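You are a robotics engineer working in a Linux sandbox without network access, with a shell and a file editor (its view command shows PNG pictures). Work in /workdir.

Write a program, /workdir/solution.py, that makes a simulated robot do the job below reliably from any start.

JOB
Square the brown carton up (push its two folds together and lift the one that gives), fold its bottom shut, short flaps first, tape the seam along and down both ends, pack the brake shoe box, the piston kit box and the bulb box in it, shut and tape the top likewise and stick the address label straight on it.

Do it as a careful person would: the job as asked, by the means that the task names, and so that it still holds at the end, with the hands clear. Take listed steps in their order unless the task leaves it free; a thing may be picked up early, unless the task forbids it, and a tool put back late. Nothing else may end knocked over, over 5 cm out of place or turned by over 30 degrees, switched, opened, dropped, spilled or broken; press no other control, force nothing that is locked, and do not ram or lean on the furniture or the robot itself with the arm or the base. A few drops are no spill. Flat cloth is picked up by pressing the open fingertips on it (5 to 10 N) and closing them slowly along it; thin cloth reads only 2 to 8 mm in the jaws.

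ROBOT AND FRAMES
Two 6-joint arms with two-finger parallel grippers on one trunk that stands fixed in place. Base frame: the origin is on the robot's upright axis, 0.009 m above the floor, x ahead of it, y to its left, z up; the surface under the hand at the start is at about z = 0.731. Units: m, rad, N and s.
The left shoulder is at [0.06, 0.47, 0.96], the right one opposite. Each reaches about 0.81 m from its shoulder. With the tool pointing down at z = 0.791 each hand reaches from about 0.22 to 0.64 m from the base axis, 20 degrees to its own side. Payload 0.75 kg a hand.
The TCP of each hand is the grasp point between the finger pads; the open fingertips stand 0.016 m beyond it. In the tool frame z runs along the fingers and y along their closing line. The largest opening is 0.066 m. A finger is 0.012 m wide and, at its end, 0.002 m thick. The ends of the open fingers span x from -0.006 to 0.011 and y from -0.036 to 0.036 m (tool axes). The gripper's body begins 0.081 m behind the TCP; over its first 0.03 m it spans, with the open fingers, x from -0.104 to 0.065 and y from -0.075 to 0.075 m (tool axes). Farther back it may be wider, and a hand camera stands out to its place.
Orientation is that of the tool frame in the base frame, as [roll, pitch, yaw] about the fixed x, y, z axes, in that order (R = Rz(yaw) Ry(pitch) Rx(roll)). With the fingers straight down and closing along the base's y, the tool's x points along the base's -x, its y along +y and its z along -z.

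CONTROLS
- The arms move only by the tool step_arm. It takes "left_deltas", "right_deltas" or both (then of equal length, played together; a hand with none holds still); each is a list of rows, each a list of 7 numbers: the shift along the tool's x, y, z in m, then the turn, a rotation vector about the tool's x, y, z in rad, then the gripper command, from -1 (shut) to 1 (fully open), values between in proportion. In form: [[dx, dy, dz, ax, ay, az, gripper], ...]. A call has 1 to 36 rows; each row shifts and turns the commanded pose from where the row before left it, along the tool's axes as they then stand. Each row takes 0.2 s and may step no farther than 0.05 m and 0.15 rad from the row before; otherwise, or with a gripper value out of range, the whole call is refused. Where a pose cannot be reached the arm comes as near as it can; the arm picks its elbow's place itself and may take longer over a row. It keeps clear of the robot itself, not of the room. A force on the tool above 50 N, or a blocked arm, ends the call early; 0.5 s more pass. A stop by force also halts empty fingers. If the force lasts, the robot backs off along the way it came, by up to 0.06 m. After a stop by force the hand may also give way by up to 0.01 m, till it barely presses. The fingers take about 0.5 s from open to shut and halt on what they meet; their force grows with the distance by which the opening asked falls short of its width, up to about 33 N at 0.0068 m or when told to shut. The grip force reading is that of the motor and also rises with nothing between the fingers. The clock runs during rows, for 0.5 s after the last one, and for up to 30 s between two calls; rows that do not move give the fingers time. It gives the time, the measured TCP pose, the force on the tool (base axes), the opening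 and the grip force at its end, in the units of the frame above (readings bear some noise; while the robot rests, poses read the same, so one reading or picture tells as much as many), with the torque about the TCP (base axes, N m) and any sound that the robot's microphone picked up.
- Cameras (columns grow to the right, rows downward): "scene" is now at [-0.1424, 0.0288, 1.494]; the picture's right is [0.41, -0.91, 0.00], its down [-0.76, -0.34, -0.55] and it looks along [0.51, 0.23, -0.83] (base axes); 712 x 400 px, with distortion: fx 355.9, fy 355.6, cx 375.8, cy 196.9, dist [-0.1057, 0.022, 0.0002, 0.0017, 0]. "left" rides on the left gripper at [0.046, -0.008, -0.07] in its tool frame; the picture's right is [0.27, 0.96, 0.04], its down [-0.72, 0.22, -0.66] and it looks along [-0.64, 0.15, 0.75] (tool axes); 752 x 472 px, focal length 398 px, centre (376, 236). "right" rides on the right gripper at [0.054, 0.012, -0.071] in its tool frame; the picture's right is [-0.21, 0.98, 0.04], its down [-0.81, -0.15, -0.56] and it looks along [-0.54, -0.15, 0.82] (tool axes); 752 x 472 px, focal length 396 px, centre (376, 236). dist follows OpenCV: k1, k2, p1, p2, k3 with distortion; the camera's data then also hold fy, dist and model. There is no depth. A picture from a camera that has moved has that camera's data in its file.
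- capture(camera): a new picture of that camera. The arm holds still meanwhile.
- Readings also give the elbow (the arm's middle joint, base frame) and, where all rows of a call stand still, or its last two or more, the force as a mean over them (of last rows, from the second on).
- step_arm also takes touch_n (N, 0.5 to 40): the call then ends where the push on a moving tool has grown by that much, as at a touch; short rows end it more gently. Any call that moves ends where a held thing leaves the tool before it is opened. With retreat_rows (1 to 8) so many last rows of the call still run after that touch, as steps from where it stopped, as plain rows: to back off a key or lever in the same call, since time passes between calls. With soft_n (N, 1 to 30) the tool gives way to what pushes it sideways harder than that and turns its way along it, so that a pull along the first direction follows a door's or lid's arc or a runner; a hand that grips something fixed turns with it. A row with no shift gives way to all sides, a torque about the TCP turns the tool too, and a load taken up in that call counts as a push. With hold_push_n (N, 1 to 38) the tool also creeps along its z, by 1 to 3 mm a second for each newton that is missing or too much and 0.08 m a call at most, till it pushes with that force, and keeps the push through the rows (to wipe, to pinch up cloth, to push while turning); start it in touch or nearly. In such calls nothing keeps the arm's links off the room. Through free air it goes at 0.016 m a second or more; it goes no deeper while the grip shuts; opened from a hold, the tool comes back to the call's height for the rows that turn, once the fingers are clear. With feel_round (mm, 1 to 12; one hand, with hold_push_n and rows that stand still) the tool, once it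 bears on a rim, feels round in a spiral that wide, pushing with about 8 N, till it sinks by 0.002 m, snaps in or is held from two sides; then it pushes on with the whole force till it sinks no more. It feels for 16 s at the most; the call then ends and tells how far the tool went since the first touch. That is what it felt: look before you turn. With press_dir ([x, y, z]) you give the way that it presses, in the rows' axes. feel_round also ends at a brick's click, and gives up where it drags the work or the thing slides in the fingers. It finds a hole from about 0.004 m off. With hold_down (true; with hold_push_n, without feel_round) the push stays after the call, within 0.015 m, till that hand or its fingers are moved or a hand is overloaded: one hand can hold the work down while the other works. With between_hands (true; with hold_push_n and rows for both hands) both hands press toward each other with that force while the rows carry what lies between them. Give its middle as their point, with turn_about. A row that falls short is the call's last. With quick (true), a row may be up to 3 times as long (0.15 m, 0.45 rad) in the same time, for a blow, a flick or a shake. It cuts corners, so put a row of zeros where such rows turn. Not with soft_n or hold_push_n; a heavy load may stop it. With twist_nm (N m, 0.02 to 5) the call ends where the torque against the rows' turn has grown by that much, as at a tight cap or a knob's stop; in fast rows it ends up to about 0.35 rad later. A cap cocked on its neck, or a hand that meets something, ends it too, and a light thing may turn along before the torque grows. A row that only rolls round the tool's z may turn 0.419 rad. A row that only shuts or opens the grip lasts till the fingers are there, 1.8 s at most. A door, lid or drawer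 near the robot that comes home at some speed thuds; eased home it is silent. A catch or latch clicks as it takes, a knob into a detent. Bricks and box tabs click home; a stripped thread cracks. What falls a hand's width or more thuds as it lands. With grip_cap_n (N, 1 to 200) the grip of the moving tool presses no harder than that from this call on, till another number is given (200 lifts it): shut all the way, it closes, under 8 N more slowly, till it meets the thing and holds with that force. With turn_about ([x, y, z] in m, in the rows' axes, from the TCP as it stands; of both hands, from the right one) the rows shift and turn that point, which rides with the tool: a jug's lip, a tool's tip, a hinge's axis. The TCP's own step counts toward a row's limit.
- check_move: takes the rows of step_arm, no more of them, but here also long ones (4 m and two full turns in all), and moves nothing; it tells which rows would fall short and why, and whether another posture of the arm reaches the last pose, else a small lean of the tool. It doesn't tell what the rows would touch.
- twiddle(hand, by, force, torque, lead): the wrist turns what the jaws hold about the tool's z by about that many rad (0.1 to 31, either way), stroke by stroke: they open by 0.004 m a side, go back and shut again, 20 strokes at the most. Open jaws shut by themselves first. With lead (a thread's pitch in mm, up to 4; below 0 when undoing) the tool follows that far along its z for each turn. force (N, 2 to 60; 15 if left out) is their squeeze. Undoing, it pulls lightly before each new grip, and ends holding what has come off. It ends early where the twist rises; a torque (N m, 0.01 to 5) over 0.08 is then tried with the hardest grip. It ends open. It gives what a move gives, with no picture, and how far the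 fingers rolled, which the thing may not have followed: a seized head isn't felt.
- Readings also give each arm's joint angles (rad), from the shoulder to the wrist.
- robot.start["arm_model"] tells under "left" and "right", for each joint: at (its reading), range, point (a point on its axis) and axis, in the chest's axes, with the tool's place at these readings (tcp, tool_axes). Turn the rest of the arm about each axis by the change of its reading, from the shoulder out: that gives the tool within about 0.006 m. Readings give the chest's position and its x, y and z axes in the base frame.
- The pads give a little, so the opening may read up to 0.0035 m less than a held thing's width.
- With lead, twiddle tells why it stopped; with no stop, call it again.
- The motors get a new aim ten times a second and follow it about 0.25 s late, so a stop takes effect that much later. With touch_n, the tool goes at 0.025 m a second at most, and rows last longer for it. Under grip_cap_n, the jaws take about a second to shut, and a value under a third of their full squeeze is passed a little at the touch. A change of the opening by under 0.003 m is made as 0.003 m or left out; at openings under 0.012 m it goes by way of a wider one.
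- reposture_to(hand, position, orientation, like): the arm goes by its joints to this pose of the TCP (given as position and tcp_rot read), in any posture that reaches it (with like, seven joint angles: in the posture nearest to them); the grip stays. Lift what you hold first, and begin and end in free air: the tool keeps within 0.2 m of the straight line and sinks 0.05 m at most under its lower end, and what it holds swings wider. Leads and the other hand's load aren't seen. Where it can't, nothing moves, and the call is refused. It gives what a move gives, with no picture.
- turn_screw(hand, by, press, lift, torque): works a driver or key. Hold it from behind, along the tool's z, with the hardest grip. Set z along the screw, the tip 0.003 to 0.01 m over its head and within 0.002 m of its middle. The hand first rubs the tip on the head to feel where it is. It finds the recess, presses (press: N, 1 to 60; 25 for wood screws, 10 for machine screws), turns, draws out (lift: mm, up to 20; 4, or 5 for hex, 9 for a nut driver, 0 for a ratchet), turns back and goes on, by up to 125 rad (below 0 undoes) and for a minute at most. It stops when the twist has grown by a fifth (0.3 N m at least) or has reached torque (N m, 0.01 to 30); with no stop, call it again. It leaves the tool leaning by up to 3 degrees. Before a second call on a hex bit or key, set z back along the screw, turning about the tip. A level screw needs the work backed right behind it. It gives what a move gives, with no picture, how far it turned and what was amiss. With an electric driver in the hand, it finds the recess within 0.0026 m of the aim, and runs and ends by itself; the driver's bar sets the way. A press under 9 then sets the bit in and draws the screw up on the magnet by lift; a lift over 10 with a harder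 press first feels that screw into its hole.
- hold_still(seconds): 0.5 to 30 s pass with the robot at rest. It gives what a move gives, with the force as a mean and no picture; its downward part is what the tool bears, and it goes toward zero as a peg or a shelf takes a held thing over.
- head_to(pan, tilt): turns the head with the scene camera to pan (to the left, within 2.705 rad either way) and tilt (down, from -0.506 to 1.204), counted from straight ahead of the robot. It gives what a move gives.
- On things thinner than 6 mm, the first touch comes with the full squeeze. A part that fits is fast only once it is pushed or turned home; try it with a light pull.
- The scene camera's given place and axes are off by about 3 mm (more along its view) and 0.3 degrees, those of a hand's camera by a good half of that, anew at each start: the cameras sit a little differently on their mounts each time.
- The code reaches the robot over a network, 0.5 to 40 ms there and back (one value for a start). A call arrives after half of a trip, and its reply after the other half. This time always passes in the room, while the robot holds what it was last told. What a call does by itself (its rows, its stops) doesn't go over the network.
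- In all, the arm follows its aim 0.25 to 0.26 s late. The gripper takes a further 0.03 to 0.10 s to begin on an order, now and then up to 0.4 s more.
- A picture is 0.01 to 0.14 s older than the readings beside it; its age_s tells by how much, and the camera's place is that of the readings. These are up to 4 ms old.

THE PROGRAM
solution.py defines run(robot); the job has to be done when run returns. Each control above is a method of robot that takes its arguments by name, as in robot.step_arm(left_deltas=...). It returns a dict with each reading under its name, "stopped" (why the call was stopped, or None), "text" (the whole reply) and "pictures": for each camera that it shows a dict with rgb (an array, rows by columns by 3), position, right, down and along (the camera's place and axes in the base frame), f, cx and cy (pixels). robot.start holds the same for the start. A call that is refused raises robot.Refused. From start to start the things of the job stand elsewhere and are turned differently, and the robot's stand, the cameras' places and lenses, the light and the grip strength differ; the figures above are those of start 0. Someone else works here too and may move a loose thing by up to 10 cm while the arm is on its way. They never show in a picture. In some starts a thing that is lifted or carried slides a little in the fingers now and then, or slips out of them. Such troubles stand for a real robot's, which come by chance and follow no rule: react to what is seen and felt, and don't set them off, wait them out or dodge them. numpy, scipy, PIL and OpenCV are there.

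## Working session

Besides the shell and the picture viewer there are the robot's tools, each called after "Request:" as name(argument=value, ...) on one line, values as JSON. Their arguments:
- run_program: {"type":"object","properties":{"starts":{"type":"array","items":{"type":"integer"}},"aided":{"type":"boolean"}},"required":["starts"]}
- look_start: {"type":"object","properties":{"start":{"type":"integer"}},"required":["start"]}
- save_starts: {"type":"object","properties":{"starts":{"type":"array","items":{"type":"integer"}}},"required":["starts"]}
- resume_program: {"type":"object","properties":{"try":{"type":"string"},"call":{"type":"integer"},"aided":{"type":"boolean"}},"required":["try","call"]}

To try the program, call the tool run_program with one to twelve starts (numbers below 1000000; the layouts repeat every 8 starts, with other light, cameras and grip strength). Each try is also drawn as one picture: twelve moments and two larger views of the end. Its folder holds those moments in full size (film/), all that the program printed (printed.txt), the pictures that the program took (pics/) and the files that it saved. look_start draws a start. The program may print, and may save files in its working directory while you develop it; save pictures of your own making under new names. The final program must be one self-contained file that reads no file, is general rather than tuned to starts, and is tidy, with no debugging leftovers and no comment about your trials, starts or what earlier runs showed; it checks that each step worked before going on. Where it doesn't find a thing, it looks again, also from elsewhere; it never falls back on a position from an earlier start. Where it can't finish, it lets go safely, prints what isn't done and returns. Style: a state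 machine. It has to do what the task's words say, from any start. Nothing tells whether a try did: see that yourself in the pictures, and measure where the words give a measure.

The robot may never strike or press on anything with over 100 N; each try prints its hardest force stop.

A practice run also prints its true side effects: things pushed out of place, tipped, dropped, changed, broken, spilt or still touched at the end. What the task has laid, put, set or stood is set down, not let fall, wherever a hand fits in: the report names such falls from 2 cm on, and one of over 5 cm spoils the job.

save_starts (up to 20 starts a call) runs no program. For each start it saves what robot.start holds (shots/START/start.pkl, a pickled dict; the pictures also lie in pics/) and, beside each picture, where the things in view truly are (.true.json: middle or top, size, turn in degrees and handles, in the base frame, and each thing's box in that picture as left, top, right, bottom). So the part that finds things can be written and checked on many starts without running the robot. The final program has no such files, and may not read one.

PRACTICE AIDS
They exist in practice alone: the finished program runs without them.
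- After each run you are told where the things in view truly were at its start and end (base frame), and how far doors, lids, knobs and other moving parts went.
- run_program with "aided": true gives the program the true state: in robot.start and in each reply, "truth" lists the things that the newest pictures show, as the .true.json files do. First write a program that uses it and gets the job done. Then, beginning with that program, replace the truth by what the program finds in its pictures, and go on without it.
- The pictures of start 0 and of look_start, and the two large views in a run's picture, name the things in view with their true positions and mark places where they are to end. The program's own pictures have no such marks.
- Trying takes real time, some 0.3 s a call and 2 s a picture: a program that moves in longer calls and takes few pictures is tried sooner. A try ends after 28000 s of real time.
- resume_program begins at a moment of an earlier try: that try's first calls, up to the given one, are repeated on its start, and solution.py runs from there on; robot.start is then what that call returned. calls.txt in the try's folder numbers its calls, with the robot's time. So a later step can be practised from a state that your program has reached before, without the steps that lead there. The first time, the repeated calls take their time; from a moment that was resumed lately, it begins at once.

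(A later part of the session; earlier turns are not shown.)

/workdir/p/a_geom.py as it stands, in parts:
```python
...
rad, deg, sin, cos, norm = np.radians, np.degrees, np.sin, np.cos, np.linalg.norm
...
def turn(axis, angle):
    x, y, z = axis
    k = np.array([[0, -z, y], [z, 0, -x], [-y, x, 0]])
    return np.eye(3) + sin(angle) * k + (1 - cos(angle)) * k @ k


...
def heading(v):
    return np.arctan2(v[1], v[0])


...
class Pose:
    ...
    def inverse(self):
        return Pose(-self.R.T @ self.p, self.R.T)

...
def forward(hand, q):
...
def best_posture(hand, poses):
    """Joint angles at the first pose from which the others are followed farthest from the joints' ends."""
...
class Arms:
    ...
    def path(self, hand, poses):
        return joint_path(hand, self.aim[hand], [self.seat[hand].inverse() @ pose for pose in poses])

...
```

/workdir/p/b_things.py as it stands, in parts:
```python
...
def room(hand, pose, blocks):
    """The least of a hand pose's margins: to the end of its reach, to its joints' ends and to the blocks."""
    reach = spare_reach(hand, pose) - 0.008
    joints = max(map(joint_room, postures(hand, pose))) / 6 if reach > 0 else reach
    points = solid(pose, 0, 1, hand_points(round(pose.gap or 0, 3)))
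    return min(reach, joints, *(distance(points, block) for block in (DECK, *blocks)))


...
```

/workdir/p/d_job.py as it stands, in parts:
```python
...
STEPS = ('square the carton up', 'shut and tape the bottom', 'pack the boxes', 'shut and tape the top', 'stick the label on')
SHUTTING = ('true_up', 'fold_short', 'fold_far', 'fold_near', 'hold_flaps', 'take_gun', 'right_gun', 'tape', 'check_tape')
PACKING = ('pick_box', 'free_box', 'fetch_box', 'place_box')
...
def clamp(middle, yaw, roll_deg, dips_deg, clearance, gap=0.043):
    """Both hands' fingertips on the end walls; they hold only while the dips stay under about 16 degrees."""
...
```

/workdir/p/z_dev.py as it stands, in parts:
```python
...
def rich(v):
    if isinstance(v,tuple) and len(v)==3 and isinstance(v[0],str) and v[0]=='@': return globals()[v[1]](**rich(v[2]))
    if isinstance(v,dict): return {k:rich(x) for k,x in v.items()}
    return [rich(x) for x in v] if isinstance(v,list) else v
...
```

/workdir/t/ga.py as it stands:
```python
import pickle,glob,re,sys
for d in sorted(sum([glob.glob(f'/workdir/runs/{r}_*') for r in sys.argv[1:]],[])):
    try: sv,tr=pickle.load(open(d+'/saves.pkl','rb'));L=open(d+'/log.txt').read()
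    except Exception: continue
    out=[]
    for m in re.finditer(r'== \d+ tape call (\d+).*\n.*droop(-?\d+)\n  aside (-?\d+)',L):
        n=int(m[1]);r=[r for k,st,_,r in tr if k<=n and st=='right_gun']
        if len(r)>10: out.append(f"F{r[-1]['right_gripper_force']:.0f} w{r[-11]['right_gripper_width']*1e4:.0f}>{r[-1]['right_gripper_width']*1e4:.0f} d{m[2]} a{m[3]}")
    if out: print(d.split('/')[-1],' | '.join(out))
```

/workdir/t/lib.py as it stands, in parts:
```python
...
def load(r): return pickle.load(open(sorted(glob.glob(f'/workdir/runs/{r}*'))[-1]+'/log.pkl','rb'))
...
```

View /workdir/t/a.png

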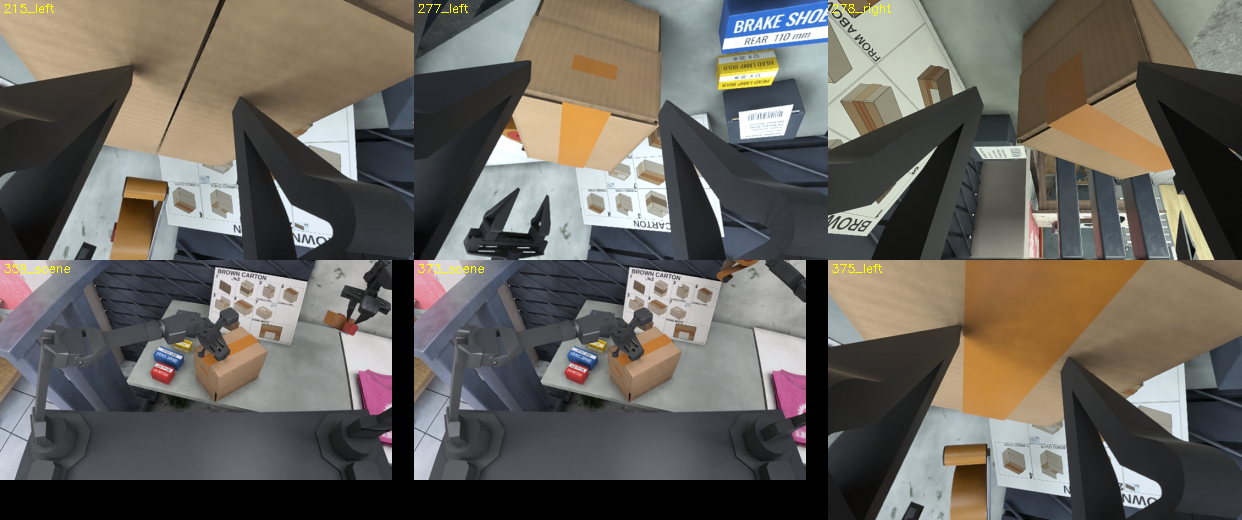

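```bash
cd /workdir && ls runs/150_start121/pics | grep left.png | sed 's/_left.png//' | tr '\n' ' '; ./mk2 -q -t 1 -w roller -stop take_label; sed -n '/^def arm_solids/,/^class Arms/p' p/a_geom.py; grep -n "^DECK" -A2 p/*.py; sed -n '/^def room(/,/^def [a-z_]*(/p;' p/b_things.py
```

```text
000 008 011 013 015 018 020 023 025 028 222 232 235 237 239 241 284 339 341 363 365 386 388 510 519 522 524 526 528 617 626 629 631 633 635 725 734 737 739 741 743 832 841 844 846 848 850 890 896 built 1963 lines
p/b_things.py:21:DECK = vec(-0.13, 0, 0.54) + CUBE * (0.6, 1.2, 0.6)
p/b_things.py-22-DRUM = np.array([level(angle) / 2 + Z * z for angle in np.arange(24) * np.pi / 12 for z in (-0.5, 0.5)])
p/b_things.py-23-FINGER = np.array([(x, y, z) for z, xs, thickness in ((16, (-4, 11), 2), (-30, (-17, 24), 20), (-52, (-25, 30), 24), (-79, (-17, 24), 24))
def room(hand, pose, blocks):
    """The least of a hand pose's margins: to the end of its reach, to its joints' ends and to the blocks."""
    reach = spare_reach(hand, pose) - 0.008
    joints = max(map(joint_room, postures(hand, pose))) / 6 if reach > 0 else reach
    points = solid(pose, 0, 1, hand_points(round(pose.gap or 0, 3)))
    return min(reach, joints, *(distance(points, block) for block in (DECK, *blocks)))


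def roomiest(hand, poses, blocks, enough=0.008):
```

```bash
cd /workdir; tail -1 solution.py | cut -c1-200; ls -d runs/15*| tail -3
```

```text
DEV={'troubles': 1, 'call': 0, 'saved': None, 'state': None, 'stop': 'take_label', 'count': 999, 'watch': ['roller'], 'pics': False, 'reply': None}
runs/150_start126
runs/150_start127
runs/150_start2038
```

Request:
run_program(starts=[121,126,2038], aided=true)

```text
start 121: the program ran to its end; ended at 1144 s after 624 calls; force stops 0; side effects: none; picture: runs/151_start121/film.png
truly, at the start (base frame, m): brown carton middle [0.342, 0.053, 0.75], turned -64.0 degrees; brake shoe box middle [0.297, 0.317, 0.769], turned -70.0 degrees; brown carton inside top [0.302, 0.033, 0.827], turned -64.0 degrees; piston kit box middle [0.38, 0.297, 0.77], turned -79.0 degrees; bulb box middle [0.448, 0.305, 0.767], turned -91.0 degrees; address label middle [0.546, 0.308, 0.824], turned -106.0 degrees; brown carton left bottom flap middle [0.25, 0.047, 0.757], turned to 0.0 degrees (shut 90.0, open 0.0); brown carton front bottom flap middle [0.262, 0.014, 0.75], turned to 0.0 degrees (shut 90.0, open 0.0); brown carton left wall middle [0.326, 0.084, 0.757], turned to 2.0 degrees (shut 90.0, open 0.0); brown carton left top flap middle [0.403, 0.122, 0.757], turned to 0.0 degrees (shut 90.0, open 0.0); brown carton back bottom flap middle [0.328, -0.121, 0.759], turned to 0.0 degrees (shut 90.0, open 0.0); brown carton front top flap middle [0.422, 0.092, 0.75], turned to 0.0 degrees (shut 90.0, open 0.0); brown carton back wall middle [0.408, -0.082, 0.759], turned to 178.0 degrees (shut 90.0, open 0.0); brown carton back top flap middle [0.488, -0.042, 0.759], turned to 0.0 degrees (shut 90.0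, open 0.0); label feeder middle [0.571, 0.301, 0.786], turned -106.0 degrees; carton leaflet middle [0.689, -0.02, 0.881], turned -89.0 degrees
truly, at the end (base frame, m): brown carton middle [0.475, -0.045, 0.801], turned -55.0 degrees; address label middle [0.546, 0.308, 0.824], turned -106.0 degrees; brown carton right top flap middle [0.454, -0.15, 0.848], turned to 90.0 degrees (shut 90.0, open 0.0); brown carton back top flap middle [0.38, -0.111, 0.851], turned to 90.2 degrees (shut 90.0, open 0.0); red tape gun middle [0.474, -0.346, 0.777], turned 38.0 degrees; brown carton back wall middle [0.349, -0.133, 0.801], turned to 90.3 degrees (shut 90.0, open 0.0); brown carton right wall middle [0.475, -0.181, 0.801], turned to 89.7 degrees (shut 90.0, open 0.0); brown carton front top flap middle [0.444, -0.067, 0.851], turned to 90.3 degrees (shut 90.0, open 0.0); label feeder middle [0.571, 0.301, 0.786], turned -106.0 degrees; brown carton left top flap middle [0.37, -0.028, 0.848], turned to 90.0 degrees (shut 90.0, open 0.0)
truly, parts that move: brown carton left bottom flap turns from 90 (shut) to 0 (open) degrees: 0 at the start, 0 to 127.9 on the way, 89.8 at the end; brown carton front bottom flap turns from 90 (shut) to 0 (open) degrees: 0 at the start, 0 to 90.3 on the way, 90 at the end; brown carton left wall turns from 90 (shut) to 0 (open) degrees: 2 at the start, 2 to 135 on the way, 89.7 at the end; brown carton left top flap turns from 90 (shut) to 0 (open) degrees: 0 at the start, 0 to 121 on the way, 90 at the end; brown carton back bottom flap turns from 90 (shut) to 0 (open) degrees: 0 at the start, 0 to 90.3 on the way, 90 at the end; brown carton front top flap turns from 90 (shut) to 0 (open) degrees: 0 at the start, -1 to 90.3 on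 the way, 90.3 at the end; brown carton back wall turns from 90 (shut) to 0 (open) degrees: 178 at the start, 45 to 178 on the way, 90.3 at the end; brown carton back top flap turns from 90 (shut) to 0 (open) degrees: 0 at the start, -1.3 to 90.3 on the way, 90.2 at the end
pick_box: the brake shoe box has moved

start 126: the program ran to its end; ended at 1112 s after 607 calls; force stops 0; side effects: none; picture: runs/151_start126/film.png
truly, at the start (base frame, m): brown carton middle [0.451, -0.105, 0.737], turned -105.0 degrees; brake shoe box middle [0.476, 0.147, 0.758], turned 62.0 degrees; brown carton inside top [0.408, -0.094, 0.814], turned -105.0 degrees; piston kit box middle [0.391, 0.169, 0.759], turned 65.0 degrees; bulb box middle [0.555, 0.093, 0.756], turned -115.0 degrees; address label middle [0.657, 0.089, 0.81], turned -105.0 degrees; brown carton front bottom flap middle [0.365, -0.082, 0.737], turned to 0.0 degrees (shut 90.0, open 0.0); brown carton back bottom flap middle [0.327, -0.227, 0.746], turned to 0.0 degrees (shut 90.0, open 0.0); brown carton left bottom flap middle [0.378, -0.049, 0.744], turned to 0.0 degrees (shut 90.0, open 0.0); brown carton back wall middle [0.413, -0.25, 0.746], turned to 178.0 degrees (shut 90.0, open 0.0); brown carton left wall middle [0.46, -0.071, 0.744], turned to 2.0 degrees (shut 90.0, open 0.0); brown carton left top flap middle [0.542, -0.092, 0.744], turned to 0.0 degrees (shut 90.0, open 0.0); brown carton front top flap middle [0.537, -0.127, 0.737], turned to 0.0 degrees (shut 90.0, open 0.0); brown carton back top flap middle [0.499, -0.272, 0.746], turned to 0.0 degrees (shut 90.0, open 0.0)
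truly, at the end (base frame, m): brown carton middle [0.479, -0.084, 0.788], turned -61.0 degrees; address label middle [0.657, 0.089, 0.81], turned -105.0 degrees; brown carton right top flap middle [0.448, -0.186, 0.834], turned to 90.0 degrees (shut 90.0, open 0.0); brown carton back top flap middle [0.378, -0.14, 0.838], turned to 90.3 degrees (shut 90.0, open 0.0); brown carton back wall middle [0.345, -0.159, 0.788], turned to 89.9 degrees (shut 90.0, open 0.0); brown carton right wall middle [0.466, -0.219, 0.788], turned to 90.1 degrees (shut 90.0, open 0.0); brown carton front top flap middle [0.446, -0.103, 0.838], turned to 90.3 degrees (shut 90.0, open 0.0); red tape gun middle [0.407, -0.477, 0.764], turned -29.0 degrees; brown carton left top flap middle [0.376, -0.057, 0.834], turned to 90.0 degrees (shut 90.0, open 0.0)
truly, parts that move: brown carton front bottom flap turns from 90 (shut) to 0 (open) degrees: 0 at the start, -0.8 to 90.3 on the way, 90 at the end; brown carton back bottom flap turns from 90 (shut) to 0 (open) degrees: 0 at the start, -0.1 to 90.3 on the way, 90 at the end; brown carton left bottom flap turns from 90 (shut) to 0 (open) degrees: 0 at the start, 0 to 128.4 on the way, 89.8 at the end; brown carton back wall turns from 90 (shut) to 0 (open) degrees: 178 at the start, 45.1 to 178 on the way, 89.9 at the end; brown carton left wall turns from 90 (shut) to 0 (open) degrees: 2 at the start, 2 to 134.9 on the way, 90.1 at the end; brown carton left top flap turns from 90 (shut) to 0 (open) degrees: 0 at the start, 0 to 121.7 on the way, 90 at the end; brown carton front top flap turns from 90 (shut) to 0 (open) degrees: 0 at the start, -0.8 to 90.3 on the way, 90.3 at the end; brown carton back top flap turns from 90 (shut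) to 0 (open) degrees: 0 at the start, -0.9 to 90.3 on the way, 90.3 at the end

start 2038: the program ran to its end; ended at 1176 s after 647 calls; force stops 0; side effects: none; picture: runs/151_start2038/film.png
truly, at the start (base frame, m): brake shoe box middle [0.476, 0.147, 0.758], turned 62.0 degrees; brown carton inside top [0.408, -0.094, 0.814], turned -105.0 degrees; piston kit box middle [0.391, 0.169, 0.759], turned 65.0 degrees; bulb box middle [0.555, 0.093, 0.756], turned -115.0 degrees; address label middle [0.657, 0.089, 0.81], turned -105.0 degrees; brown carton back bottom flap middle [0.327, -0.227, 0.746], turned to 0.0 degrees (shut 90.0, open 0.0); brown carton front bottom flap middle [0.365, -0.082, 0.737], turned to 0.0 degrees (shut 90.0, open 0.0); brown carton left bottom flap middle [0.378, -0.049, 0.744], turned to 0.0 degrees (shut 90.0, open 0.0); brown carton back wall middle [0.413, -0.25, 0.746], turned to 178.0 degrees (shut 90.0, open 0.0); brown carton left wall middle [0.46, -0.071, 0.744], turned to 2.0 degrees (shut 90.0, open 0.0); brown carton back top flap middle [0.499, -0.272, 0.746], turned to 0.0 degrees (shut 90.0, open 0.0); brown carton front top flap middle [0.537, -0.127, 0.737], turned to 0.0 degrees (shut 90.0, open 0.0); brown carton left top flap middle [0.542, -0.092, 0.744], turned to 0.0 degrees (shut 90.0, open 0.0); red tape gun middle [0.411, -0.478, 0.764], turned -29.0 degrees
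truly, at the end (base frame, m): brown carton middle [0.477, -0.07, 0.788], turned -55.0 degrees; address label middle [0.657, 0.089, 0.81], turned -105.0 degrees; brown carton back top flap middle [0.383, -0.138, 0.838], turned to 90.2 degrees (shut 90.0, open 0.0); brown carton right top flap middle [0.457, -0.176, 0.834], turned to 90.0 degrees (shut 90.0, open 0.0); brown carton back wall middle [0.352, -0.16, 0.788], turned to 90.6 degrees (shut 90.0, open 0.0); brown carton right wall middle [0.479, -0.207, 0.788], turned to 89.4 degrees (shut 90.0, open 0.0); red tape gun middle [0.407, -0.478, 0.764], turned -29.0 degrees; brown carton front top flap middle [0.446, -0.092, 0.838], turned to 90.3 degrees (shut 90.0, open 0.0); brown carton left top flap middle [0.372, -0.055, 0.834], turned to 90.0 degrees (shut 90.0, open 0.0)
truly, parts that move: brown carton back bottom flap turns from 90 (shut) to 0 (open) degrees: 0 at the start, 0 to 90.3 on the way, 90 at the end; brown carton front bottom flap turns from 90 (shut) to 0 (open) degrees: 0 at the start, 0 to 90.3 on the way, 90 at the end; brown carton left bottom flap turns from 90 (shut) to 0 (open) degrees: 0 at the start, 0 to 128.5 on the way, 89.8 at the end; brown carton back wall turns from 90 (shut) to 0 (open) degrees: 178 at the start, 45 to 178 on the way, 90.6 at the end; brown carton left wall turns from 90 (shut) to 0 (open) degrees: 2 at the start, 2 to 135 on the way, 89.4 at the end; brown carton back top flap turns from 90 (shut) to 0 (open) degrees: 0 at the start, -2.2 to 90.3 on the way, 90.2 at the end; brown carton front top flap turns from 90 (shut) to 0 (open) degrees: 0 at the start, -0.7 to 90.3 on the way, 90.3 at the end; brown carton left top flap turns from 90 (shut) to 0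 (open) degrees: 0 at the start, 0 to 121.5 on the way, 90 at the end
tip_over: the carton has not come to its place
```

```bash
cd /workdir && for s in 121 126; do echo $s; grep -E "^ *(roll)? *(-1[24][0-9],|146,|126,-3>|0,12)" runs/151_start$s/log.txt | sed -E 's/^ *(roll)? *//; s/ yaw-?[0-9]+//; s/ F[-0-9,]+\]/]/' | paste - - - - | cut -c1-200; grep righted runs/151_start$s/log.txt | sed 's/.*| //'; done; python3 t/ga.py 151; grep -B12 -A3 TROUBLE runs/151_start2038/log.txt | cut -c1-230; sed -n 226,256p runs/150_start126/calls.txt | tr '\n' ';'
```

```text
121
146,-41>-1,3,-3[145,6,-44 s2 w188]	126,-3>0,7,-5r[127,-1,-12 s-1 w190]	0,12>5,10,0r[2,-5,12 s-1 w186]	-144,12>3,13,-4[-147,-2,1 s-0 w188]
-144,-6>5,17,-4[-142,5,-21 s-0 w188]	-126,-10>5,18,1r[-127,5,-25 s-0 w193]	-126,-9>5,17,1[-127,6,-25 s-0 w193]	-126,-21>6,16,0r[-128,5,-44 s-0 w197]
-126,-29>7,15,-1[-127,4,-53 s0 w199]	-126,-39>8,14,-2![-127,3,-67 s0 w202]	-126,-39>17,16,1[-134,1,-47 s0 w200]	146,-41>0,3,-2[145,8,-43 s3 w188]
0,12>5,10,-2rr[7,1,12 s1 w183]	-144,12>3,13,-7[-147,13,1 s3 w186]	-144,-6>4,17,-5[-144,22,-18 s2 w186]	-126,-10>14,18,-18!r[-127,-6,-53 s-6 w202]
-126,6>18,16,-35!rsr[-127,-1,-62 s-5 w214]	-126,1>19,17,-25![-127,-1,-59 s-5 w218]	-126,-12>21,15,-19![-126,1,-67 s-4 w220]	-126,-25>24,19,1![-127,2,-59 s-5 w220]
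-126,-25>21,17,-3![-136,-6,-37 s-3 w204]			
c66,-17,-31 h-25,-2,-10 droop-13 tcp(-71.1,-15.2) w18.8
c66,-17,-30 h-26,-2,-9 droop-13 tcp(-71.4,-14.3) w18.8
126
146,-41>0,-10,-3[138,2,-48 s5 w184]	126,-3>6,3,-5r[126,-2,-16 s1 w186]	0,12>8,11,11r[6,14,14 s5 w182]	-144,12>-3,8,-1[-145,-5,4 s1 w182]
-144,-6>-1,11,-1[-141,7,-14 s2 w182]	-126,-10>-1,12,3r[-127,3,-19 s1 w186]	-126,-11>-1,12,4[-127,3,-19 s1 w186]	-126,-23>-2,10,2r[-127,1,-31 s1 w186]
-126,-36>-2,10,2r[-127,-1,-45 s1 w186]	-126,-49>-2,8,1[-127,-3,-58 s0 w186]	-126,-49>3,11,6[-135,-7,-54 s0 w188]	146,-41>1,8,0![149,12,-38 s1 w219]
0,12>2,-10,0!rr[0,9,13 s6 w219]	-144,12>2,-3,-5![-149,18,6 s6 w219]	-144,-6>3,0,-2![-147,29,-12 s5 w219]	-126,-10>7,2,-1![-128,25,-20 s4 w219]
-126,-12>12,1,1![-126,11,-26 s0 w220]	-126,-24>16,0,1!r[-126,7,-40 s-1 w224]	-126,-34>17,-2,0![-127,4,-52 s-1 w224]	-126,-47>19,-2,3![-126,4,-62 s-0 w224]
-126,-47>15,0,3![-136,4,-50 s2 w224]			
c63,-7,-31 h-27,9,-6 droop-15 tcp(-68.8,-13.4) w19.2
c59,-9,-22 h-31,9,1 droop-14 tcp(-62.5,-6.8) w21.9
151_start121 F21 w196>188 d2 a5 | F21 w195>188 d2 a7
151_start126 F22 w198>184 d6 a19 | F22 w217>219 d1 a2
151_start2038 F33 w196>190 d4 a3 | F32 w199>185 d5 a1
  tape 78,78,78,79,79,78,78,78,78,78,77,78,79,78,79,78,78,78,77,77,77,77,77,77,77,77,76,76,77,77,78,78,78,78,78,78
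  tape 78,78,78,78,78
  tape 87,87,87,85,86
== 15 tip_over call 279 t=512
  [51] look carto(393,-108,860,-53) by(0,0,0) 89,90,97,95,90,2 0.96 l(330,350,1120) lag(0,0,0) F(1,-1,-4) w66 r(330,-350,1119) lag(0,0,1) F(3,-1,-5) w66 | sq90 bb90 bf90 bl90 br90
  [52] look carto(393,-108,860,-52) by(0,0,0) 89,90,96,95,90,2 0.93 l(259,4,978) lag(1,0,0) F(1,-2,4) w43 r(468,-266,979) lag(-2,0,-2) F(-11,0,1) w43 | sq90 bb90 bf90 bl90 br90 confirm
  note 288 ["left hand out of reach, approached as far as the arm can: row 2 (row 2: the arm would meet the robot's body; short by 0.006 m and 0.0 rad)"]
  note 291 ["left hand out of reach, approached as far as the arm can: row 1 (row 1: the arm would meet the robot's body; short by 0.004 m and 0.0 rad)"]
   squeezed l(279,-18,897) lag(9,-12,-13) F(-3,7,6) w43 r(435,-225,878) lag(-4,4,-2) F(5,-4,4) w44 |
  [52] lifted l(278,-18,912) lag(10,-12,-6) F(-1,-5,-10) w43 r(435,-225,895) lag(-3,4,4) F(13,-2,-7) w43 |
  [52] moved l(374,56,888) lag(8,-15,-10) F(-7,7,3) w43 r(401,-201,875) lag(-1,3,1) F(3,-4,2) w43 |
  [53] look carto(359,-73,813,-79) by(-34,35,-26) 89,95,97,95,90,2 0.94 l(331,349,1122) lag(-1,1,-2) F(1,-2,-5) w43 r(330,-349,1119) lag(0,-1,1) F(2,1,-5) w43 | sq90 bf90 br90
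  [53] TROUBLE the carton has not come to its place |
== 16 recover call 306 t=564
== 17 tip_over call 318 t=580
  [54] look carto(359,-73,813,-79) by(0,0,0) 89,100,97,95,90,2 0.94 l(330,349,1119) lag(0,1,1) F(8,-4,5) w66 r(330,-351,1119) lag(0,1,1) F(7,3,5) w43 | sq90 bf90 br90
226 467.4 s step_arm;227 470.1 s step_arm;228 471.3 s step_arm;229 472.4 s reposture_to;230 473.5 s step_arm;231 477.3 s step_arm;232 481.4 s step_arm;233 485.0 s step_arm;234 486.7 s step_arm;235 492.1 s step_arm;236 493.4 s step_arm;237 497.0 s step_arm;238 502.7 s step_arm;239 502.7 s capture;240 502.8 s capture;241 506.6 s step_arm;242 506.6 s capture;243 506.6 s capture;244 510.4 s step_arm;245 511.9 s step_arm;246 512.9 s step_arm;247 513.8 s step_arm;248 514.7 s step_arm;249 516.6 s step_arm;250 518.2 s step_arm;251 519.1 s step_arm;252 520.0 s step_arm;253 521.0 s step_arm;254 522.9 s step_arm;255 524.8 s step_arm;256 526.1 s step_arm;
```

```bash
cd /workdir; cat runs/150_start126/pics/375_left.json | cut -c1-400; echo; for s in 126 121; do echo $s; awk '{printf "%s", ($4=="capture"?" "$1"c":($4=="reposture_to"?" "$1"R":($4=="head_to"?"h":".")))}' runs/150_start$s/calls.txt | cut -c330-1500; echo; done; sed -n '/def work_needs/,/def fold_short/p;/def tip_over/,/def pick_box/p' p/d_job.py
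```

```text
{"position": [0.3116, 0.0092, 0.972], "right": [0.6748, 0.7324, -0.0912], "down": [0.3364, -0.1952, 0.9213], "along": [0.6569, -0.6523, -0.378], "f": 392.1, "cx": 376.0, "cy": 236.0, "age_s": 0.089}

126
...... 180R.. 183c. 185c........ 194c.. 197c. 199c. 201c. 203c......................... 229R......... 239c 240c. 242c 243c............. 257c 258c..... 264c..... 270c.. 273c......... 283R 284R............ 297c 298c..... 304c..... 310c.. 313c......... 323c.......... 334R.. 337c. 339c. 341R 342R........... 354R.. 357c 358c..... 364c..... 370ch 372chh 375ch............ 389c 390c..... 396c..... 402ch 404chh 407ch............ 421c 422c..... 428c..... 434ch 436chh 439ch............ 453c 454c..... 460c..... 466ch 468chh 471ch.............

121
c....... 174c........... 186R.. 189c. 191c........ 200c.. 203c. 205c. 207c. 209c......................... 235R......... 245c 246c. 248c 249c. 251c. 253R. 255R. 257c........... 269R. 271R. 273c 274c. 276R. 278R. 280c........... 292R. 294R. 296c 297c 298c 299c. 301c. 303c.... 308c.. 311c. 313c. 315c.... 320c 321c 322c 323c. 325c. 327c.... 332c.. 335c. 337c. 339c.... 344c 345c 346c. 348c. 350c.... 355c.. 358c. 360c. 362c.... 367c 368c 369c. 371R. 373c........... 385R. 387c 388c. 390c......... 400c. 402R.......... 413c. 415R........... 427c. 429R. 431R..... 437c..... 443c.. 446c........ 455c........... 467R.. 470c. 472c........ 481c.. 484c. 486c. 488c. 490c............. 504R 505R................. 523R........... 535c 536c..... 542c..... 548c.. 551c........ 560c........... 572R.. 575c. 577c........ 586c.. 589c. 591c. 593c. 595c............. 609R 610R................. 628R........... 640c 641c..... 647c..... 653c.. 656c......... 666c........... 678R.. 681c. 683c........ 692c.. 695c. 697c. 699c. 701c............. 715R 716R.................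 734R........... 746c 747c..... 753c..... 759c.. 762c......... 772c........... 784R.. 787c. 789c........ 798c.. 801c. 803c.

    def work_needs(self, carton):
        carton = carton if self.upright else carton.varied(FOLDING_DRIFT)
        holding = [steady(carton.lid(), 0.03), on_far_flap(carton, 90, 0, 0.052, 0)]
        turning = [] if self.upright else [clamp(carton.at(0, -0.035, 0.015), heading(carton.R[:, 0]), 75, (12, 12), 0.015)['left']]
        taping = gun_at(carton.lid(), -0.125, -0.025, 72).moved(Y * (GUN_SPARE - 0.015)) @ GUN_GRIP
        return [('left', pose) for pose in holding + turning] + [('right', taping), ('right', gun_beside(carton, 1, 0.055, 0.03))]

    def free_place(self, carton, place, needs):
        """The carton set down as near to a place as leaves room for it and for the hands' poses that needs() lists."""
        blocks = self.blocks()
        wish, play = np.array(place).T
        foot = np.min(carton.corners()[:, 2])
        carton = carton.varied(vec(*wish[:2] - carton.p[:2], self.table.p[2] - foot, wish[2] - heading(carton.R[:, 0])))

        def merit(change):
            moved = carton.varied(change)
            hull, = moved.blocks()
            margins = [min(distance(hull, block), distance(block, hull)) - 0.02 * (place is PACK_PLACE) for block in blocks]
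            margins.append((moved.p - self.table.p) @ self.table.R[:, 0] - 0.025)
            margins += [room(hand, pose, blocks) for hand, pose in needs(moved)]
            return -np.sum(np.exp(np.array(margins) / -0.006)) - 50 * norm(change * (1, 1, 1, 0.15)) ** 2

        steps = np.linspace(-1, 1, 7)
        return carton.varied(max((np.insert(play * (x, y, yaw), 2, 0) for x in steps for y in steps for yaw in steps[::3]), key=merit))

    def carry(self, place, first, last, needs=lambda carton: []):
        """Takes the carton between both hands and sets it down near a place, rolled as the hands roll.

        first and last hold the hands' roll, their two dips and the grip's height over the carton's middle."""
        arms, carton = self.arms, self.look()
        if self.other_stances and carton.R[2] @ self.other_stances[0].R[2] > 0.9:
            first, last = SHIFTING
        quarter = turn(carton.R[:, 0], rad(last[0] - first[0]))
        lever = Z * first[3] + quarter[2] * last[3]
        corners = carton.corners() - carton.p - lever
        goal = self.free_place(replace(carton, R=quarter @ carton.R), place, lambda moved: [
            *needs(moved), *clamp(moved.at(*carton.R.T @ lever), heading(moved.R[:, 0]), last[0], last[1:3], 0.01).items()])

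        def hands(s, clearance, lift=0.0, squeeze=0):
            middle, yaw, roll, *dips = mix(*[(end.at(*carton.R.T @ lever), heading(end.R[:, 0]), *grip[:3])
                                             for end, grip in ((carton, first), (goal, last))], s)
            middle[2] = self.table.p[2] + lift - np.min(corners @ turn(carton.R[:, 0], rad(roll - first[0]))[2])
            poses = clamp(middle, yaw, roll, np.add(dips, np.interp(lift, [0.03, 0.1], [0, 13]) * cos(rad(roll))), clearance)
            return {hand: arms.pressing(hand, pose, squeeze * (Z / 10 - SIDE[hand] * level(yaw))) if squeeze else pose
                    for hand, pose in poses.items()}

        if min(room('right', hands(0, 0.04, 0.1)['right'], []), room('left', hands(0, 0.012)['left'], [])) < -0.006:
            self.turn_away()
            return self.carry(place, first, last, needs)
        arms.swing(**{hand: [hands(0, 0.04, 0.1)[hand], hands(0.5, 0)[hand], hands(1, 0)[hand]] for hand in HANDS})
        self.eyes.confirm(carton)
        self.other_stances = [goal]
        arms.line(**hands(0, 0.014, 0.04))
        arms.line(**hands(0, 0.012))
        arms.line(0.004, **hands(0, 0))
        arms.line(0.003, **hands(0, 0, 0, SQUEEZE), rest=2)
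        note('squeezed', None)  #D
        arms.line(0.006, **hands(0, 0, 0.022, SQUEEZE))
        note('lifted')  #D
        arms.sweep(lambda s: hands(s, 0, 0.022, SQUEEZE), 24)
        note('moved')  #D
        arms.line(0.005, **hands(1, 0, 0, SQUEEZE))
        arms.line(0.004, **hands(1, 0))
        arms.line(0.005, **hands(1, 0.015, 0.002))
        arms.line(**hands(1, 0.03, 0.14))
        arms.swing(**PARK)
        require(self.look().R[2] @ goal.R[2] > 0.9, 'the carton has not turned over')
        require(self.carton.near(goal, 0.02, 7), 'the carton has not come to its place')
        self.other_stances, self.set_at = [], goal

    def turn_away(self):
        """Pushes the carton's left end away, since the hands cannot get at both ends while it points at the robot."""
        arms, carton = self.arms, self.carton
        u, yaw = carton.R[:, 0], heading(carton.R[:, 0])
        require(yaw > rad(-62), 'the hands cannot get at both ends of the carton')
        start = fingertips(carton.p - u * 0.09 - np.cross(Z, u) * 0.1 + Z * 0.015, axes(dipped(level(yaw + rad(30)), 55), -Z), 0)
        arms.swing(left=start.back(0.1))
        arms.line(0.01, left=start)
        arms.line(0.004, left=start.moved(np.cross(Z, u) * 0.06))
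        arms.line(left=start.back(0.1))
        arms.swing(left=PARK['left'])
        require(heading(self.look().R[:, 0]) < yaw - rad(3), 'the carton has not turned')

    def fold_short(self):
    def tip_over(self):
        self.carry(REST_PLACE, (75, 12, 12, 0.015), (-15, 12, 12, 0.03),
                   lambda carton: clamp(carton.at(0, -0.036, -0.026), heading(carton.R[:, 0]), 80, (12, 12), 0.01).items())
        return 'set_upright'

    def set_upright(self):
        def needs(carton):
            carton = replace(carton, R=carton.R * (1, -1, -1))
            return [('left', box_slot(carton, -1, self.boxes[0], height)) for height in (0.075, CROSSING)]

        self.carry(PACK_PLACE, (80, 12, 12, 0.036), (-10, 13, 13, 0.026), needs)
        self.carton = Carton(self.carton.p, self.carton.R * (1, -1, -1), vec(np.pi - self.carton.shape[0], 0, 0, 0, 0, np.pi / 2))
        self.upright = True
        return 'pick_box'

    def pick_box(self):
```

```bash
cd /workdir && grep -E "^ *(roll)? *(-1[24][0-9],|0,12)" runs/151_start2038/log.txt | sed -E 's/^ *(roll)? *//; s/ yaw-?[0-9]+//; s/ F[-0-9,]+\]/]/' | paste - - - | cut -c1-200; cat > solution.py <<'E'
import numpy as np
from scipy.spatial.transform import Rotation
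def run(robot):
    r={**robot.start,**robot.capture(camera='scene')}
    t=[t for t in r['truth'] if 'gun' in t['name']][0]
    R=Rotation.from_euler('xyz',r['right_tcp_rot']).as_matrix();p=np.array(r['right_position'])
    c,h=(R.T@(np.array(x)-p) for x in (t['centre'],t['handles'][0]));d=c-h;a=np.arctan2(d[2],d[0]);k=-complex(c[0],c[2])*np.exp(-1j*a)
    print(np.round(c*1000),np.round(h*1000),np.degrees(a),k.conjugate()*1000,r['right_gripper_width'],r['right_gripper_force'])
E
cp solution.py t/probe_gun.py
```

```text
0,12>5,11,1rr[10,5,13 s1 w182]	-144,12>1,16,-4[-143,10,7 s2 w185]	-144,-6>2,19,-2[-143,20,-9 s3 w185]
-126,-10>4,18,0r[-126,14,-15 s-0 w185]	-126,-12>5,18,3[-126,14,-17 s0 w185]	-126,-24>6,17,1r[-127,12,-33 s-1 w185]
-126,-37>6,14,1r[-126,10,-43 s-0 w185]	-126,-50>6,13,1[-127,8,-57 s-1 w185]	-126,-50>6,15,3s[-134,-5,-51 s-2 w188]
0,12>2,11,0r[4,7,14 s2 w185]	-144,12>2,16,-3[-143,10,9 s1 w182]	-144,-6>3,18,-1[-144,19,-8 s0 w182]
-126,-10>6,20,1r[-127,15,-16 s-1 w185]	-126,-12>8,19,1[-127,14,-19 s-1 w188]	-126,-20>9,18,1r[-127,9,-28 s-2 w188]
-126,-33>11,16,1r[-127,5,-40 s-2 w188]	-126,-46>13,14,-1sr[-127,-1,-57 s-3 w193]	-126,-46>12,16,3s[-135,-11,-47 s-3 w196]
```

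Request:
resume_program(try="150_start126", call=339, aided=true)

```text
start 126: the program ran to its end; ended at 685 s after 1 calls; force stops 0; side effects: pa carton back bottom is still touched; pa carton front bottom is still touched; pa gun is still touched; picture: runs/152_start126/film.png
truly, at the start (base frame, m): brown carton middle [0.451, -0.105, 0.737], turned -105.0 degrees; brake shoe box middle [0.476, 0.147, 0.758], turned 62.0 degrees; brown carton inside top [0.408, -0.094, 0.814], turned -105.0 degrees; piston kit box middle [0.391, 0.169, 0.759], turned 65.0 degrees; bulb box middle [0.555, 0.093, 0.756], turned -115.0 degrees; address label middle [0.657, 0.089, 0.81], turned -105.0 degrees; brown carton front bottom flap middle [0.365, -0.082, 0.737], turned to 0.0 degrees (shut 90.0, open 0.0); brown carton back bottom flap middle [0.327, -0.227, 0.746], turned to 0.0 degrees (shut 90.0, open 0.0); brown carton left bottom flap middle [0.378, -0.049, 0.744], turned to 0.0 degrees (shut 90.0, open 0.0); brown carton back wall middle [0.413, -0.25, 0.746], turned to 178.0 degrees (shut 90.0, open 0.0); brown carton left wall middle [0.46, -0.071, 0.744], turned to 2.0 degrees (shut 90.0, open 0.0); brown carton left top flap middle [0.542, -0.092, 0.744], turned to 0.0 degrees (shut 90.0, open 0.0); brown carton front top flap middle [0.537, -0.127, 0.737], turned to 0.0 degrees (shut 90.0, open 0.0); brown carton back top flap middle [0.499, -0.272, 0.746], turned to 0.0 degrees (shut 90.0, open 0.0)
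truly, at the end (base frame, m): brown carton middle [0.323, -0.143, 0.862], turned -58.0 degrees; brake shoe box middle [0.476, 0.152, 0.758], turned 62.0 degrees; brown carton inside top [0.388, -0.103, 0.906], turned -58.0 degrees; piston kit box middle [0.391, 0.169, 0.759], turned 65.0 degrees; bulb box middle [0.555, 0.093, 0.756], turned -115.0 degrees; brown carton left bottom flap middle [0.349, -0.04, 0.908], turned to 90.0 degrees (shut 90.0, open 0.0); brown carton back bottom flap middle [0.421, -0.082, 0.912], turned to 90.3 degrees (shut 90.0, open 0.0); brown carton front bottom flap middle [0.355, -0.123, 0.912], turned to 90.3 degrees (shut 90.0, open 0.0); red tape gun middle [0.554, -0.322, 1.049], turned 147.0 degrees; brown carton left wall middle [0.329, -0.008, 0.862], turned to 90.1 degrees (shut 90.0, open 0.0); brown carton back wall middle [0.453, -0.062, 0.862], turned to 89.9 degrees (shut 90.0, open 0.0); brown carton left top flap middle [0.329, -0.008, 0.777], turned to 0.0 degrees (shut 90.0, open 0.0); brown carton front top flap middle [0.325, -0.142, 0.773], turned to 2.8 degrees (shut 90.0, open 0.0); carton leaflet middle [0.719, -0.248, 0.868], turned -104.0 degrees; label feeder middle [0.682, 0.083, 0.773], turned -105.0 degrees
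truly, parts that move: brown carton front bottom flap turns from 90 (shut) to 0 (open) degrees: 0 at the start, -1.1 to 90.3 on the way, 90.3 at the end; brown carton back bottom flap turns from 90 (shut) to 0 (open) degrees: 0 at the start, -0.9 to 90.3 on the way, 90.3 at the end; brown carton left bottom flap turns from 90 (shut) to 0 (open) degrees: 0 at the start, 0 to 128.2 on the way, 90 at the end; brown carton back wall turns from 90 (shut) to 0 (open) degrees: 178 at the start, 45.6 to 178 on the way, 89.9 at the end; brown carton left wall turns from 90 (shut) to 0 (open) degrees: 2 at the start, 2 to 134.4 on the way, 90.1 at the end; brown carton left top flap turns from 90 (shut) to 0 (open) degrees: 0 at the start, 0 to 0 on the way, 0 at the end; brown carton front top flap turns from 90 (shut) to 0 (open) degrees: 0 at the start, -1.6 to 4.5 on the way, 2.8 at the end; brown carton back top flap turns from 90 (shut) to 0 (open) degrees: 0 at the start, -2.1 to 3 on the way, -0.7 at the end
[ 46. -17.  -5.] [-39.  -4.  34.] -24.21753382311711 (-43.85700369636715+14.497616867780415j) 0.0219 22.1
```

```bash
cd /workdir && cat > t/gw.py <<'E'
import sys;sys.path.insert(0,'/workdir/t')
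from h import *
n=0
for d in sorted(sum([glob.glob(f'/workdir/runs/{r}_*') for r in sys.argv[1:]],[])):
    sv,tr=pickle.load(open(d+'/saves.pkl','rb'))
    for i,s in enumerate(sv[:-2]):
        if s[0]=='take_gun' and sv[i+2][0]=='tape':
            W=[(t[1][:2],round(t[3]['right_gripper_width']*1e4)) for t in tr if s[1]<t[0]<=sv[i+2][1]+4 and t[3]['right_gripper_width']<0.027];n+=1
            if max(w for _,w in W)>204 or n%12==0: print(d[-12:],' '.join(f"{'|' if j and a!=W[j-1][0] else ''}{w}" for j,(a,w) in enumerate(W)))
print(n)
E
python3 t/gw.py 144 149 151
```

```text
144_start112 196 196 |196 196 196 196 192 192 192 192 192 192 192 192 192 |192 192
144_start113 196 205 |205 205 205 205 205 205 205 205 205 205 205 205 205 205 |205 |205
144_start119 196 192 |192 192 192 192 188 188 188 188 188 188 188 188 188 |188 188
149_start112 211 211 |211 211 211 211 207 207 207 207 207 207 207 207 207 |194 194
/149_start51 200 198 |198 198 198 198 191 191 191 191 191 191 191 191 191 |191 189
/149_start66 216 216 |216 216 216 216 216 216 216 216 216 216 216 216 216 |216 216
151_start121 199 196 |196 196 196 196 196 188 188 188 188 188 188 188 188 188 |188 188
151_start126 219 217 |217 217 217 217 219 219 219 219 219 219 219 219 219 |219 219
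53
```

```bash
cd /workdir && for s in runs/149_* runs/151_*; do echo -n "${s: -4}: "; grep -E "around|eased" $s/log.txt | sed -E 's/.*(around|eased) r\([-0-9]+,[-0-9]+,([0-9]+)\) lag\(([-0-9,]+)\) F\([-0-9]+,[-0-9]+,([-0-9]+)\).*\|/\2(\3)F\4/' | tr '\n' ' '; echo; done; for f in 149_start66 151_start126; do grep -E "look tape " runs/$f/log.txt | cut -c1-80; done
```

```text
t101: 763(0,0,-3)F9 0.0005 764(2,0,2)F-6    around l(429,150,787) lag(0,-1,1) F(-8,6,2) w66 |    around l(565,209,783) lag(1,-1,1) F(-12,4,2) w51 |    around l(652,146,783) lag(1,-2,1) F(-16,7,3) w66 |    around l(611,156,786) lag(1,1,2) F(-16,8,3) w66 | 764(0,0,-3)F11 0.0006 766(1,0,1)F-7 
t112: 748(0,0,-2)F11 0.0023 750(0,-1,2)F-6    around l(368,161,772) lag(1,0,1) F(-5,6,3) w66 |    around l(487,202,770) lag(-1,1,1) F(4,-1,2) w66 |    around l(540,132,767) lag(1,0,0) F(-10,6,4) w52 | 748(0,-2,-6)F24 0.0001 751(0,-2,1)F-8 748(0,1,-6)F22 0.0001 751(0,1,1)F-8 
rt51: 747(2,-1,-2)F13 -0.0004 749(1,0,1)F-6    around l(311,253,780) lag(0,-1,0) F(-5,3,4) w66 |    around l(392,321,779) lag(2,-1,0) F(-6,1,5) w66 |    around l(470,275,773) lag(0,0,0) F(3,-2,3) w57 | 747(0,0,-3)F10 0.0002 749(0,-1,1)F-6 
rt52: 761(-1,-2,-4)F26 0.0012 763(1,-1,2)F-6    around l(400,130,790) lag(1,0,1) F(-7,6,4) w66 |    around l(504,178,784) lag(1,0,1) F(-10,6,4) w55 |    around l(554,60,792) lag(1,-1,0) F(-16,14,2) w66 |    around l(512,239,788) lag(1,0,1) F(5,-1,3) w66 | 761(1,0,-2)F19 -0.0001 762(3,0,2)F-7 
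rt64: 749(0,-1,-3)F14 0.0033 752(1,-2,1)F-8    around l(368,159,773) lag(1,0,0) F(-4,3,3) w66 |    around l(484,199,770) lag(1,0,1) F(3,-1,2) w66 |    around l(539,128,767) lag(2,0,1) F(-10,6,3) w52 | 749(1,0,-2)F18 -0.0002 750(2,0,3)F-8 
rt65: 765(-1,-1,-3)F13 0.0001 767(1,0,2)F-6    around l(298,308,793) lag(1,0,0) F(-4,4,5) w66 |    around l(380,300,792) lag(0,1,-1) F(-6,3,5) w66 |    around l(448,309,787) lag(-1,-1,0) F(-7,2,4) w55 | 765(-1,-2,-3)F11 0.0001 767(2,-1,2)F-6 
rt66: 750(0,-1,-4)F10 0.0012 753(1,-1,1)F-6    around l(486,211,777) lag(0,-1,1) F(-8,4,3) w66 |    around l(573,284,775) lag(0,-1,1) F(1,0,3) w64 |    around l(653,252,771) lag(0,0,-1) F(-16,4,4) w58 |    around l(629,262,776) lag(-2,-1,-3) F(-9,2,4) w54 | 750(1,2,-2)F8 -0.0003 751(1,2,2)F-6 
rt67: 749(-1,-1,-3)F11 0.0008 751(0,-1,2)F-7    around l(311,253,780) lag(1,-1,1) F(-5,4,4) w66 |    around l(393,321,779) lag(2,-1,0) F(-6,2,4) w66 |    around l(470,276,774) lag(1,-1,0) F(2,-2,2) w57 | 749(2,1,-5)F17 -0.0006 750(3,1,2)F-6 
t121: 766(-1,0,-1)F6 0.0013 767(1,0,2)F-5    around l(319,217,792) lag(1,0,0) F(-5,6,4) w66 |    around l(381,300,790) lag(0,0,0) F(-6,2,4) w66 |    around l(448,307,788) lag(0,2,-1) F(-5,2,4) w55 | 765(1,-1,-2)F9 -0.0004 767(3,0,2)F-6 
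t126: 752(0,-1,-2)F16 0.0024 753(2,-1,3)F-7    around l(398,169,782) lag(0,1,-1) F(-6,3,3) w66 |    around l(473,141,780) lag(2,-2,3) F(-5,4,3) w66 |    around l(551,76,777) lag(0,0,0) F(-12,12,3) w60 |    around l(533,127,777) lag(-1,-1,-1) F(-12,7,4) w57 | 752(-3,2,-2)F9 -0.0 754(-1,1,1)F-8 
2038: 753(-1,-1,-2)F16 0.003 754(1,-1,2)F-7    around l(398,167,782) lag(-1,0,-1) F(-5,4,3) w66 |    around l(475,136,784) lag(0,0,-1) F(2,0,3) w66 |    around l(549,72,780) lag(0,2,-3) F(-10,10,3) w60 |    around l(529,122,779) lag(1,2,-3) F(-13,8,3) w57 | 752(0,0,-5)F28 -0.0006 755(1,0,1)F-8 
  [18] look tape (537,-430,762,-31) by(65,40,-31) 0 0.98 l(334,350,1122) lag(1,-
  [44] look tape (537,-430,762,-31) by(0,0,0) 0 0.95 r(330,-350,1121) lag(0,0,-1
  [45] look tape (534,-429,762,-31) by(-2,1,0) 0 0.91 r(475,-414,843) lag(-1,1,-
  [113] look tape (532,-430,763,-31) by(-3,0,0) 0 0.94 r(330,-349,1120) lag(0,-1
  [114] look tape (531,-431,763,-31) by(-1,-1,0) 0 0.92 r(468,-413,844) lag(1,1,
  [16] look tape (420,-478,763,-29) by(-49,48,-29) 0 0.80 l(333,349,1120) lag(1,
  [37] look tape (420,-478,763,-29) by(0,0,0) 0 0.79 r(331,-351,1119) lag(-1,1,1
  [38] look tape (417,-475,763,-28) by(-4,3,1) 0 1.00 r(357,-463,843) lag(0,0,1)
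  [100] look tape (424,-484,765,-29) by(7,-9,-1) 0 0.81 r(330,-350,1119) lag(0,0
  [101] look tape (424,-485,765,-28) by(1,0,0) 0 0.99 r(361,-470,847) lag(-1,1,-
```

```bash
cd /workdir && cat > t/to.py <<'E'
import sys;sys.path.insert(0,'/workdir/t')
from h import *
o=[]
for d in sorted(sum([glob.glob(f'/workdir/runs/{r}_*') for r in sys.argv[1:]],[])):
    sv,tr=pickle.load(open(d+'/saves.pkl','rb'))
    for i,s in enumerate(sv[:-1]):
        if s[0]=='tip_over' and sv[i-1][0]=='check_tape':
            J,A=(rich(x) for x in pickle.loads(s[2])[:2]);c=J['carton'];q=turn(c.R[:,0],rad(-90));lever=Z*.015+q[2]*.03
            p=clamp(c.p+lever,heading(c.R[:,0]),75,(12,12),0.012)['left']
            r=forward('left',best_posture('left',[A['seat']['left'].inverse()@p])-A['offset']['left'])
            n=sum('out of reach' in t[3]['text'] for t in tr if s[1]<t[0]<=sv[i+1][1])
            o.append((room('left',replace(r,gap=p.gap),[])*1000,f"{d[-12:]} c({I_([*c.p[:2]*1000,deg(heading(c.R[:,0]))])}) room {room('left',p,[])*1000:.0f} oor{n} {sv[i+1][0]}"))
for a,b in sorted(o)[:14]: print(f'{a:.0f}',b)
print(len(o))
E
python3 t/to.py 140 144 149 151; sed -n '/^def postures/,/^def joint_path/p' p/a_geom.py | head -50; grep -n "misreading" p/*.py | cut -c1-150
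```

```text
-11 144_start106 c(388,-109,-48) room -11 oor0 set_upright
-2 51_start2038 c(393,-108,-53) room 3 oor2 recover
4 144_start112 c(391,-108,-59) room 7 oor0 set_upright
4 /144_start51 c(392,-116,-55) room 9 oor0 set_upright
5 144_start114 c(400,-116,-54) room 9 oor0 set_upright
5 144_start104 c(396,-112,-54) room 8 oor0 set_upright
5 149_start112 c(407,-96,-56) room 8 oor0 set_upright
5 140_start104 c(391,-114,-55) room 7 oor0 set_upright
6 /149_start67 c(390,-111,-57) room 9 oor0 set_upright
7 144_start115 c(387,-112,-58) room 7 oor0 set_upright
7 /149_start64 c(407,-101,-56) room 8 oor0 set_upright
8 /149_start66 c(396,-119,-59) room 10 oor0 set_upright
8 140_start107 c(391,-109,-57) room 7 oor0 set_upright
9 /149_start51 c(396,-115,-57) room 9 oor0 set_upright
31
def postures(hand, pose):
    """The two sets of joint angles that reach a pose: wrist bent one way or the other."""
    require(spare_reach(hand, pose) > 0, f'the {hand} hand cannot reach that far')
    s, wrist = SIDE[hand], pose.at(0, 0, -HAND) - SHOULDER[hand]
    bend = np.arccos((wrist @ wrist - UPPER_ARM ** 2 - FOREARM ** 2) / (2 * UPPER_ARM * FOREARM))
    lift = np.arctan2(norm(wrist[:2]), wrist[2]) - np.arctan2(FOREARM * sin(bend), UPPER_ARM + FOREARM * cos(bend))
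    M = (turn(Z, heading(wrist)) @ turn(Y, lift + bend)).T @ pose.R
    arm = [s * heading(wrist), lift - ELBOW_CRANK, bend + ELBOW_CRANK]
    a, b, c = s * heading(M[:, 2]), np.arccos(np.clip(M[2, 2], -1, 1)), s * np.arctan2(M[2, 1], -M[2, 0])
    return vec(*arm, a, b, c), vec(*arm, wrap(a + np.pi), -b, wrap(c + np.pi))


def joint_room(q):
    return np.min(np.minimum(q - JOINT_LOW, JOINT_HIGH - q))


def joint_path(hand, q, poses):
p/a_geom.py:210:    def misreading(self, hand):
p/d_job.py:86:def steepest_lean(lid, height, misreading):
p/d_job.py:90:        off_deck = [room('right', hand.moved(-lid.R[:, 0] * 0.017), []) for hand in (pose, pose @ misreading)]
p/d_job.py:674:            roll(-end, height, steepest_lean(lid, height, arms.misreading('right')), 5.5, 0, rest=3, feel=0)
p/d_job.py:711:                roll(-end - 0.017, first + 0.004, steepest_lean(lid, first, arms.misreading('right')), 0, 0)
```

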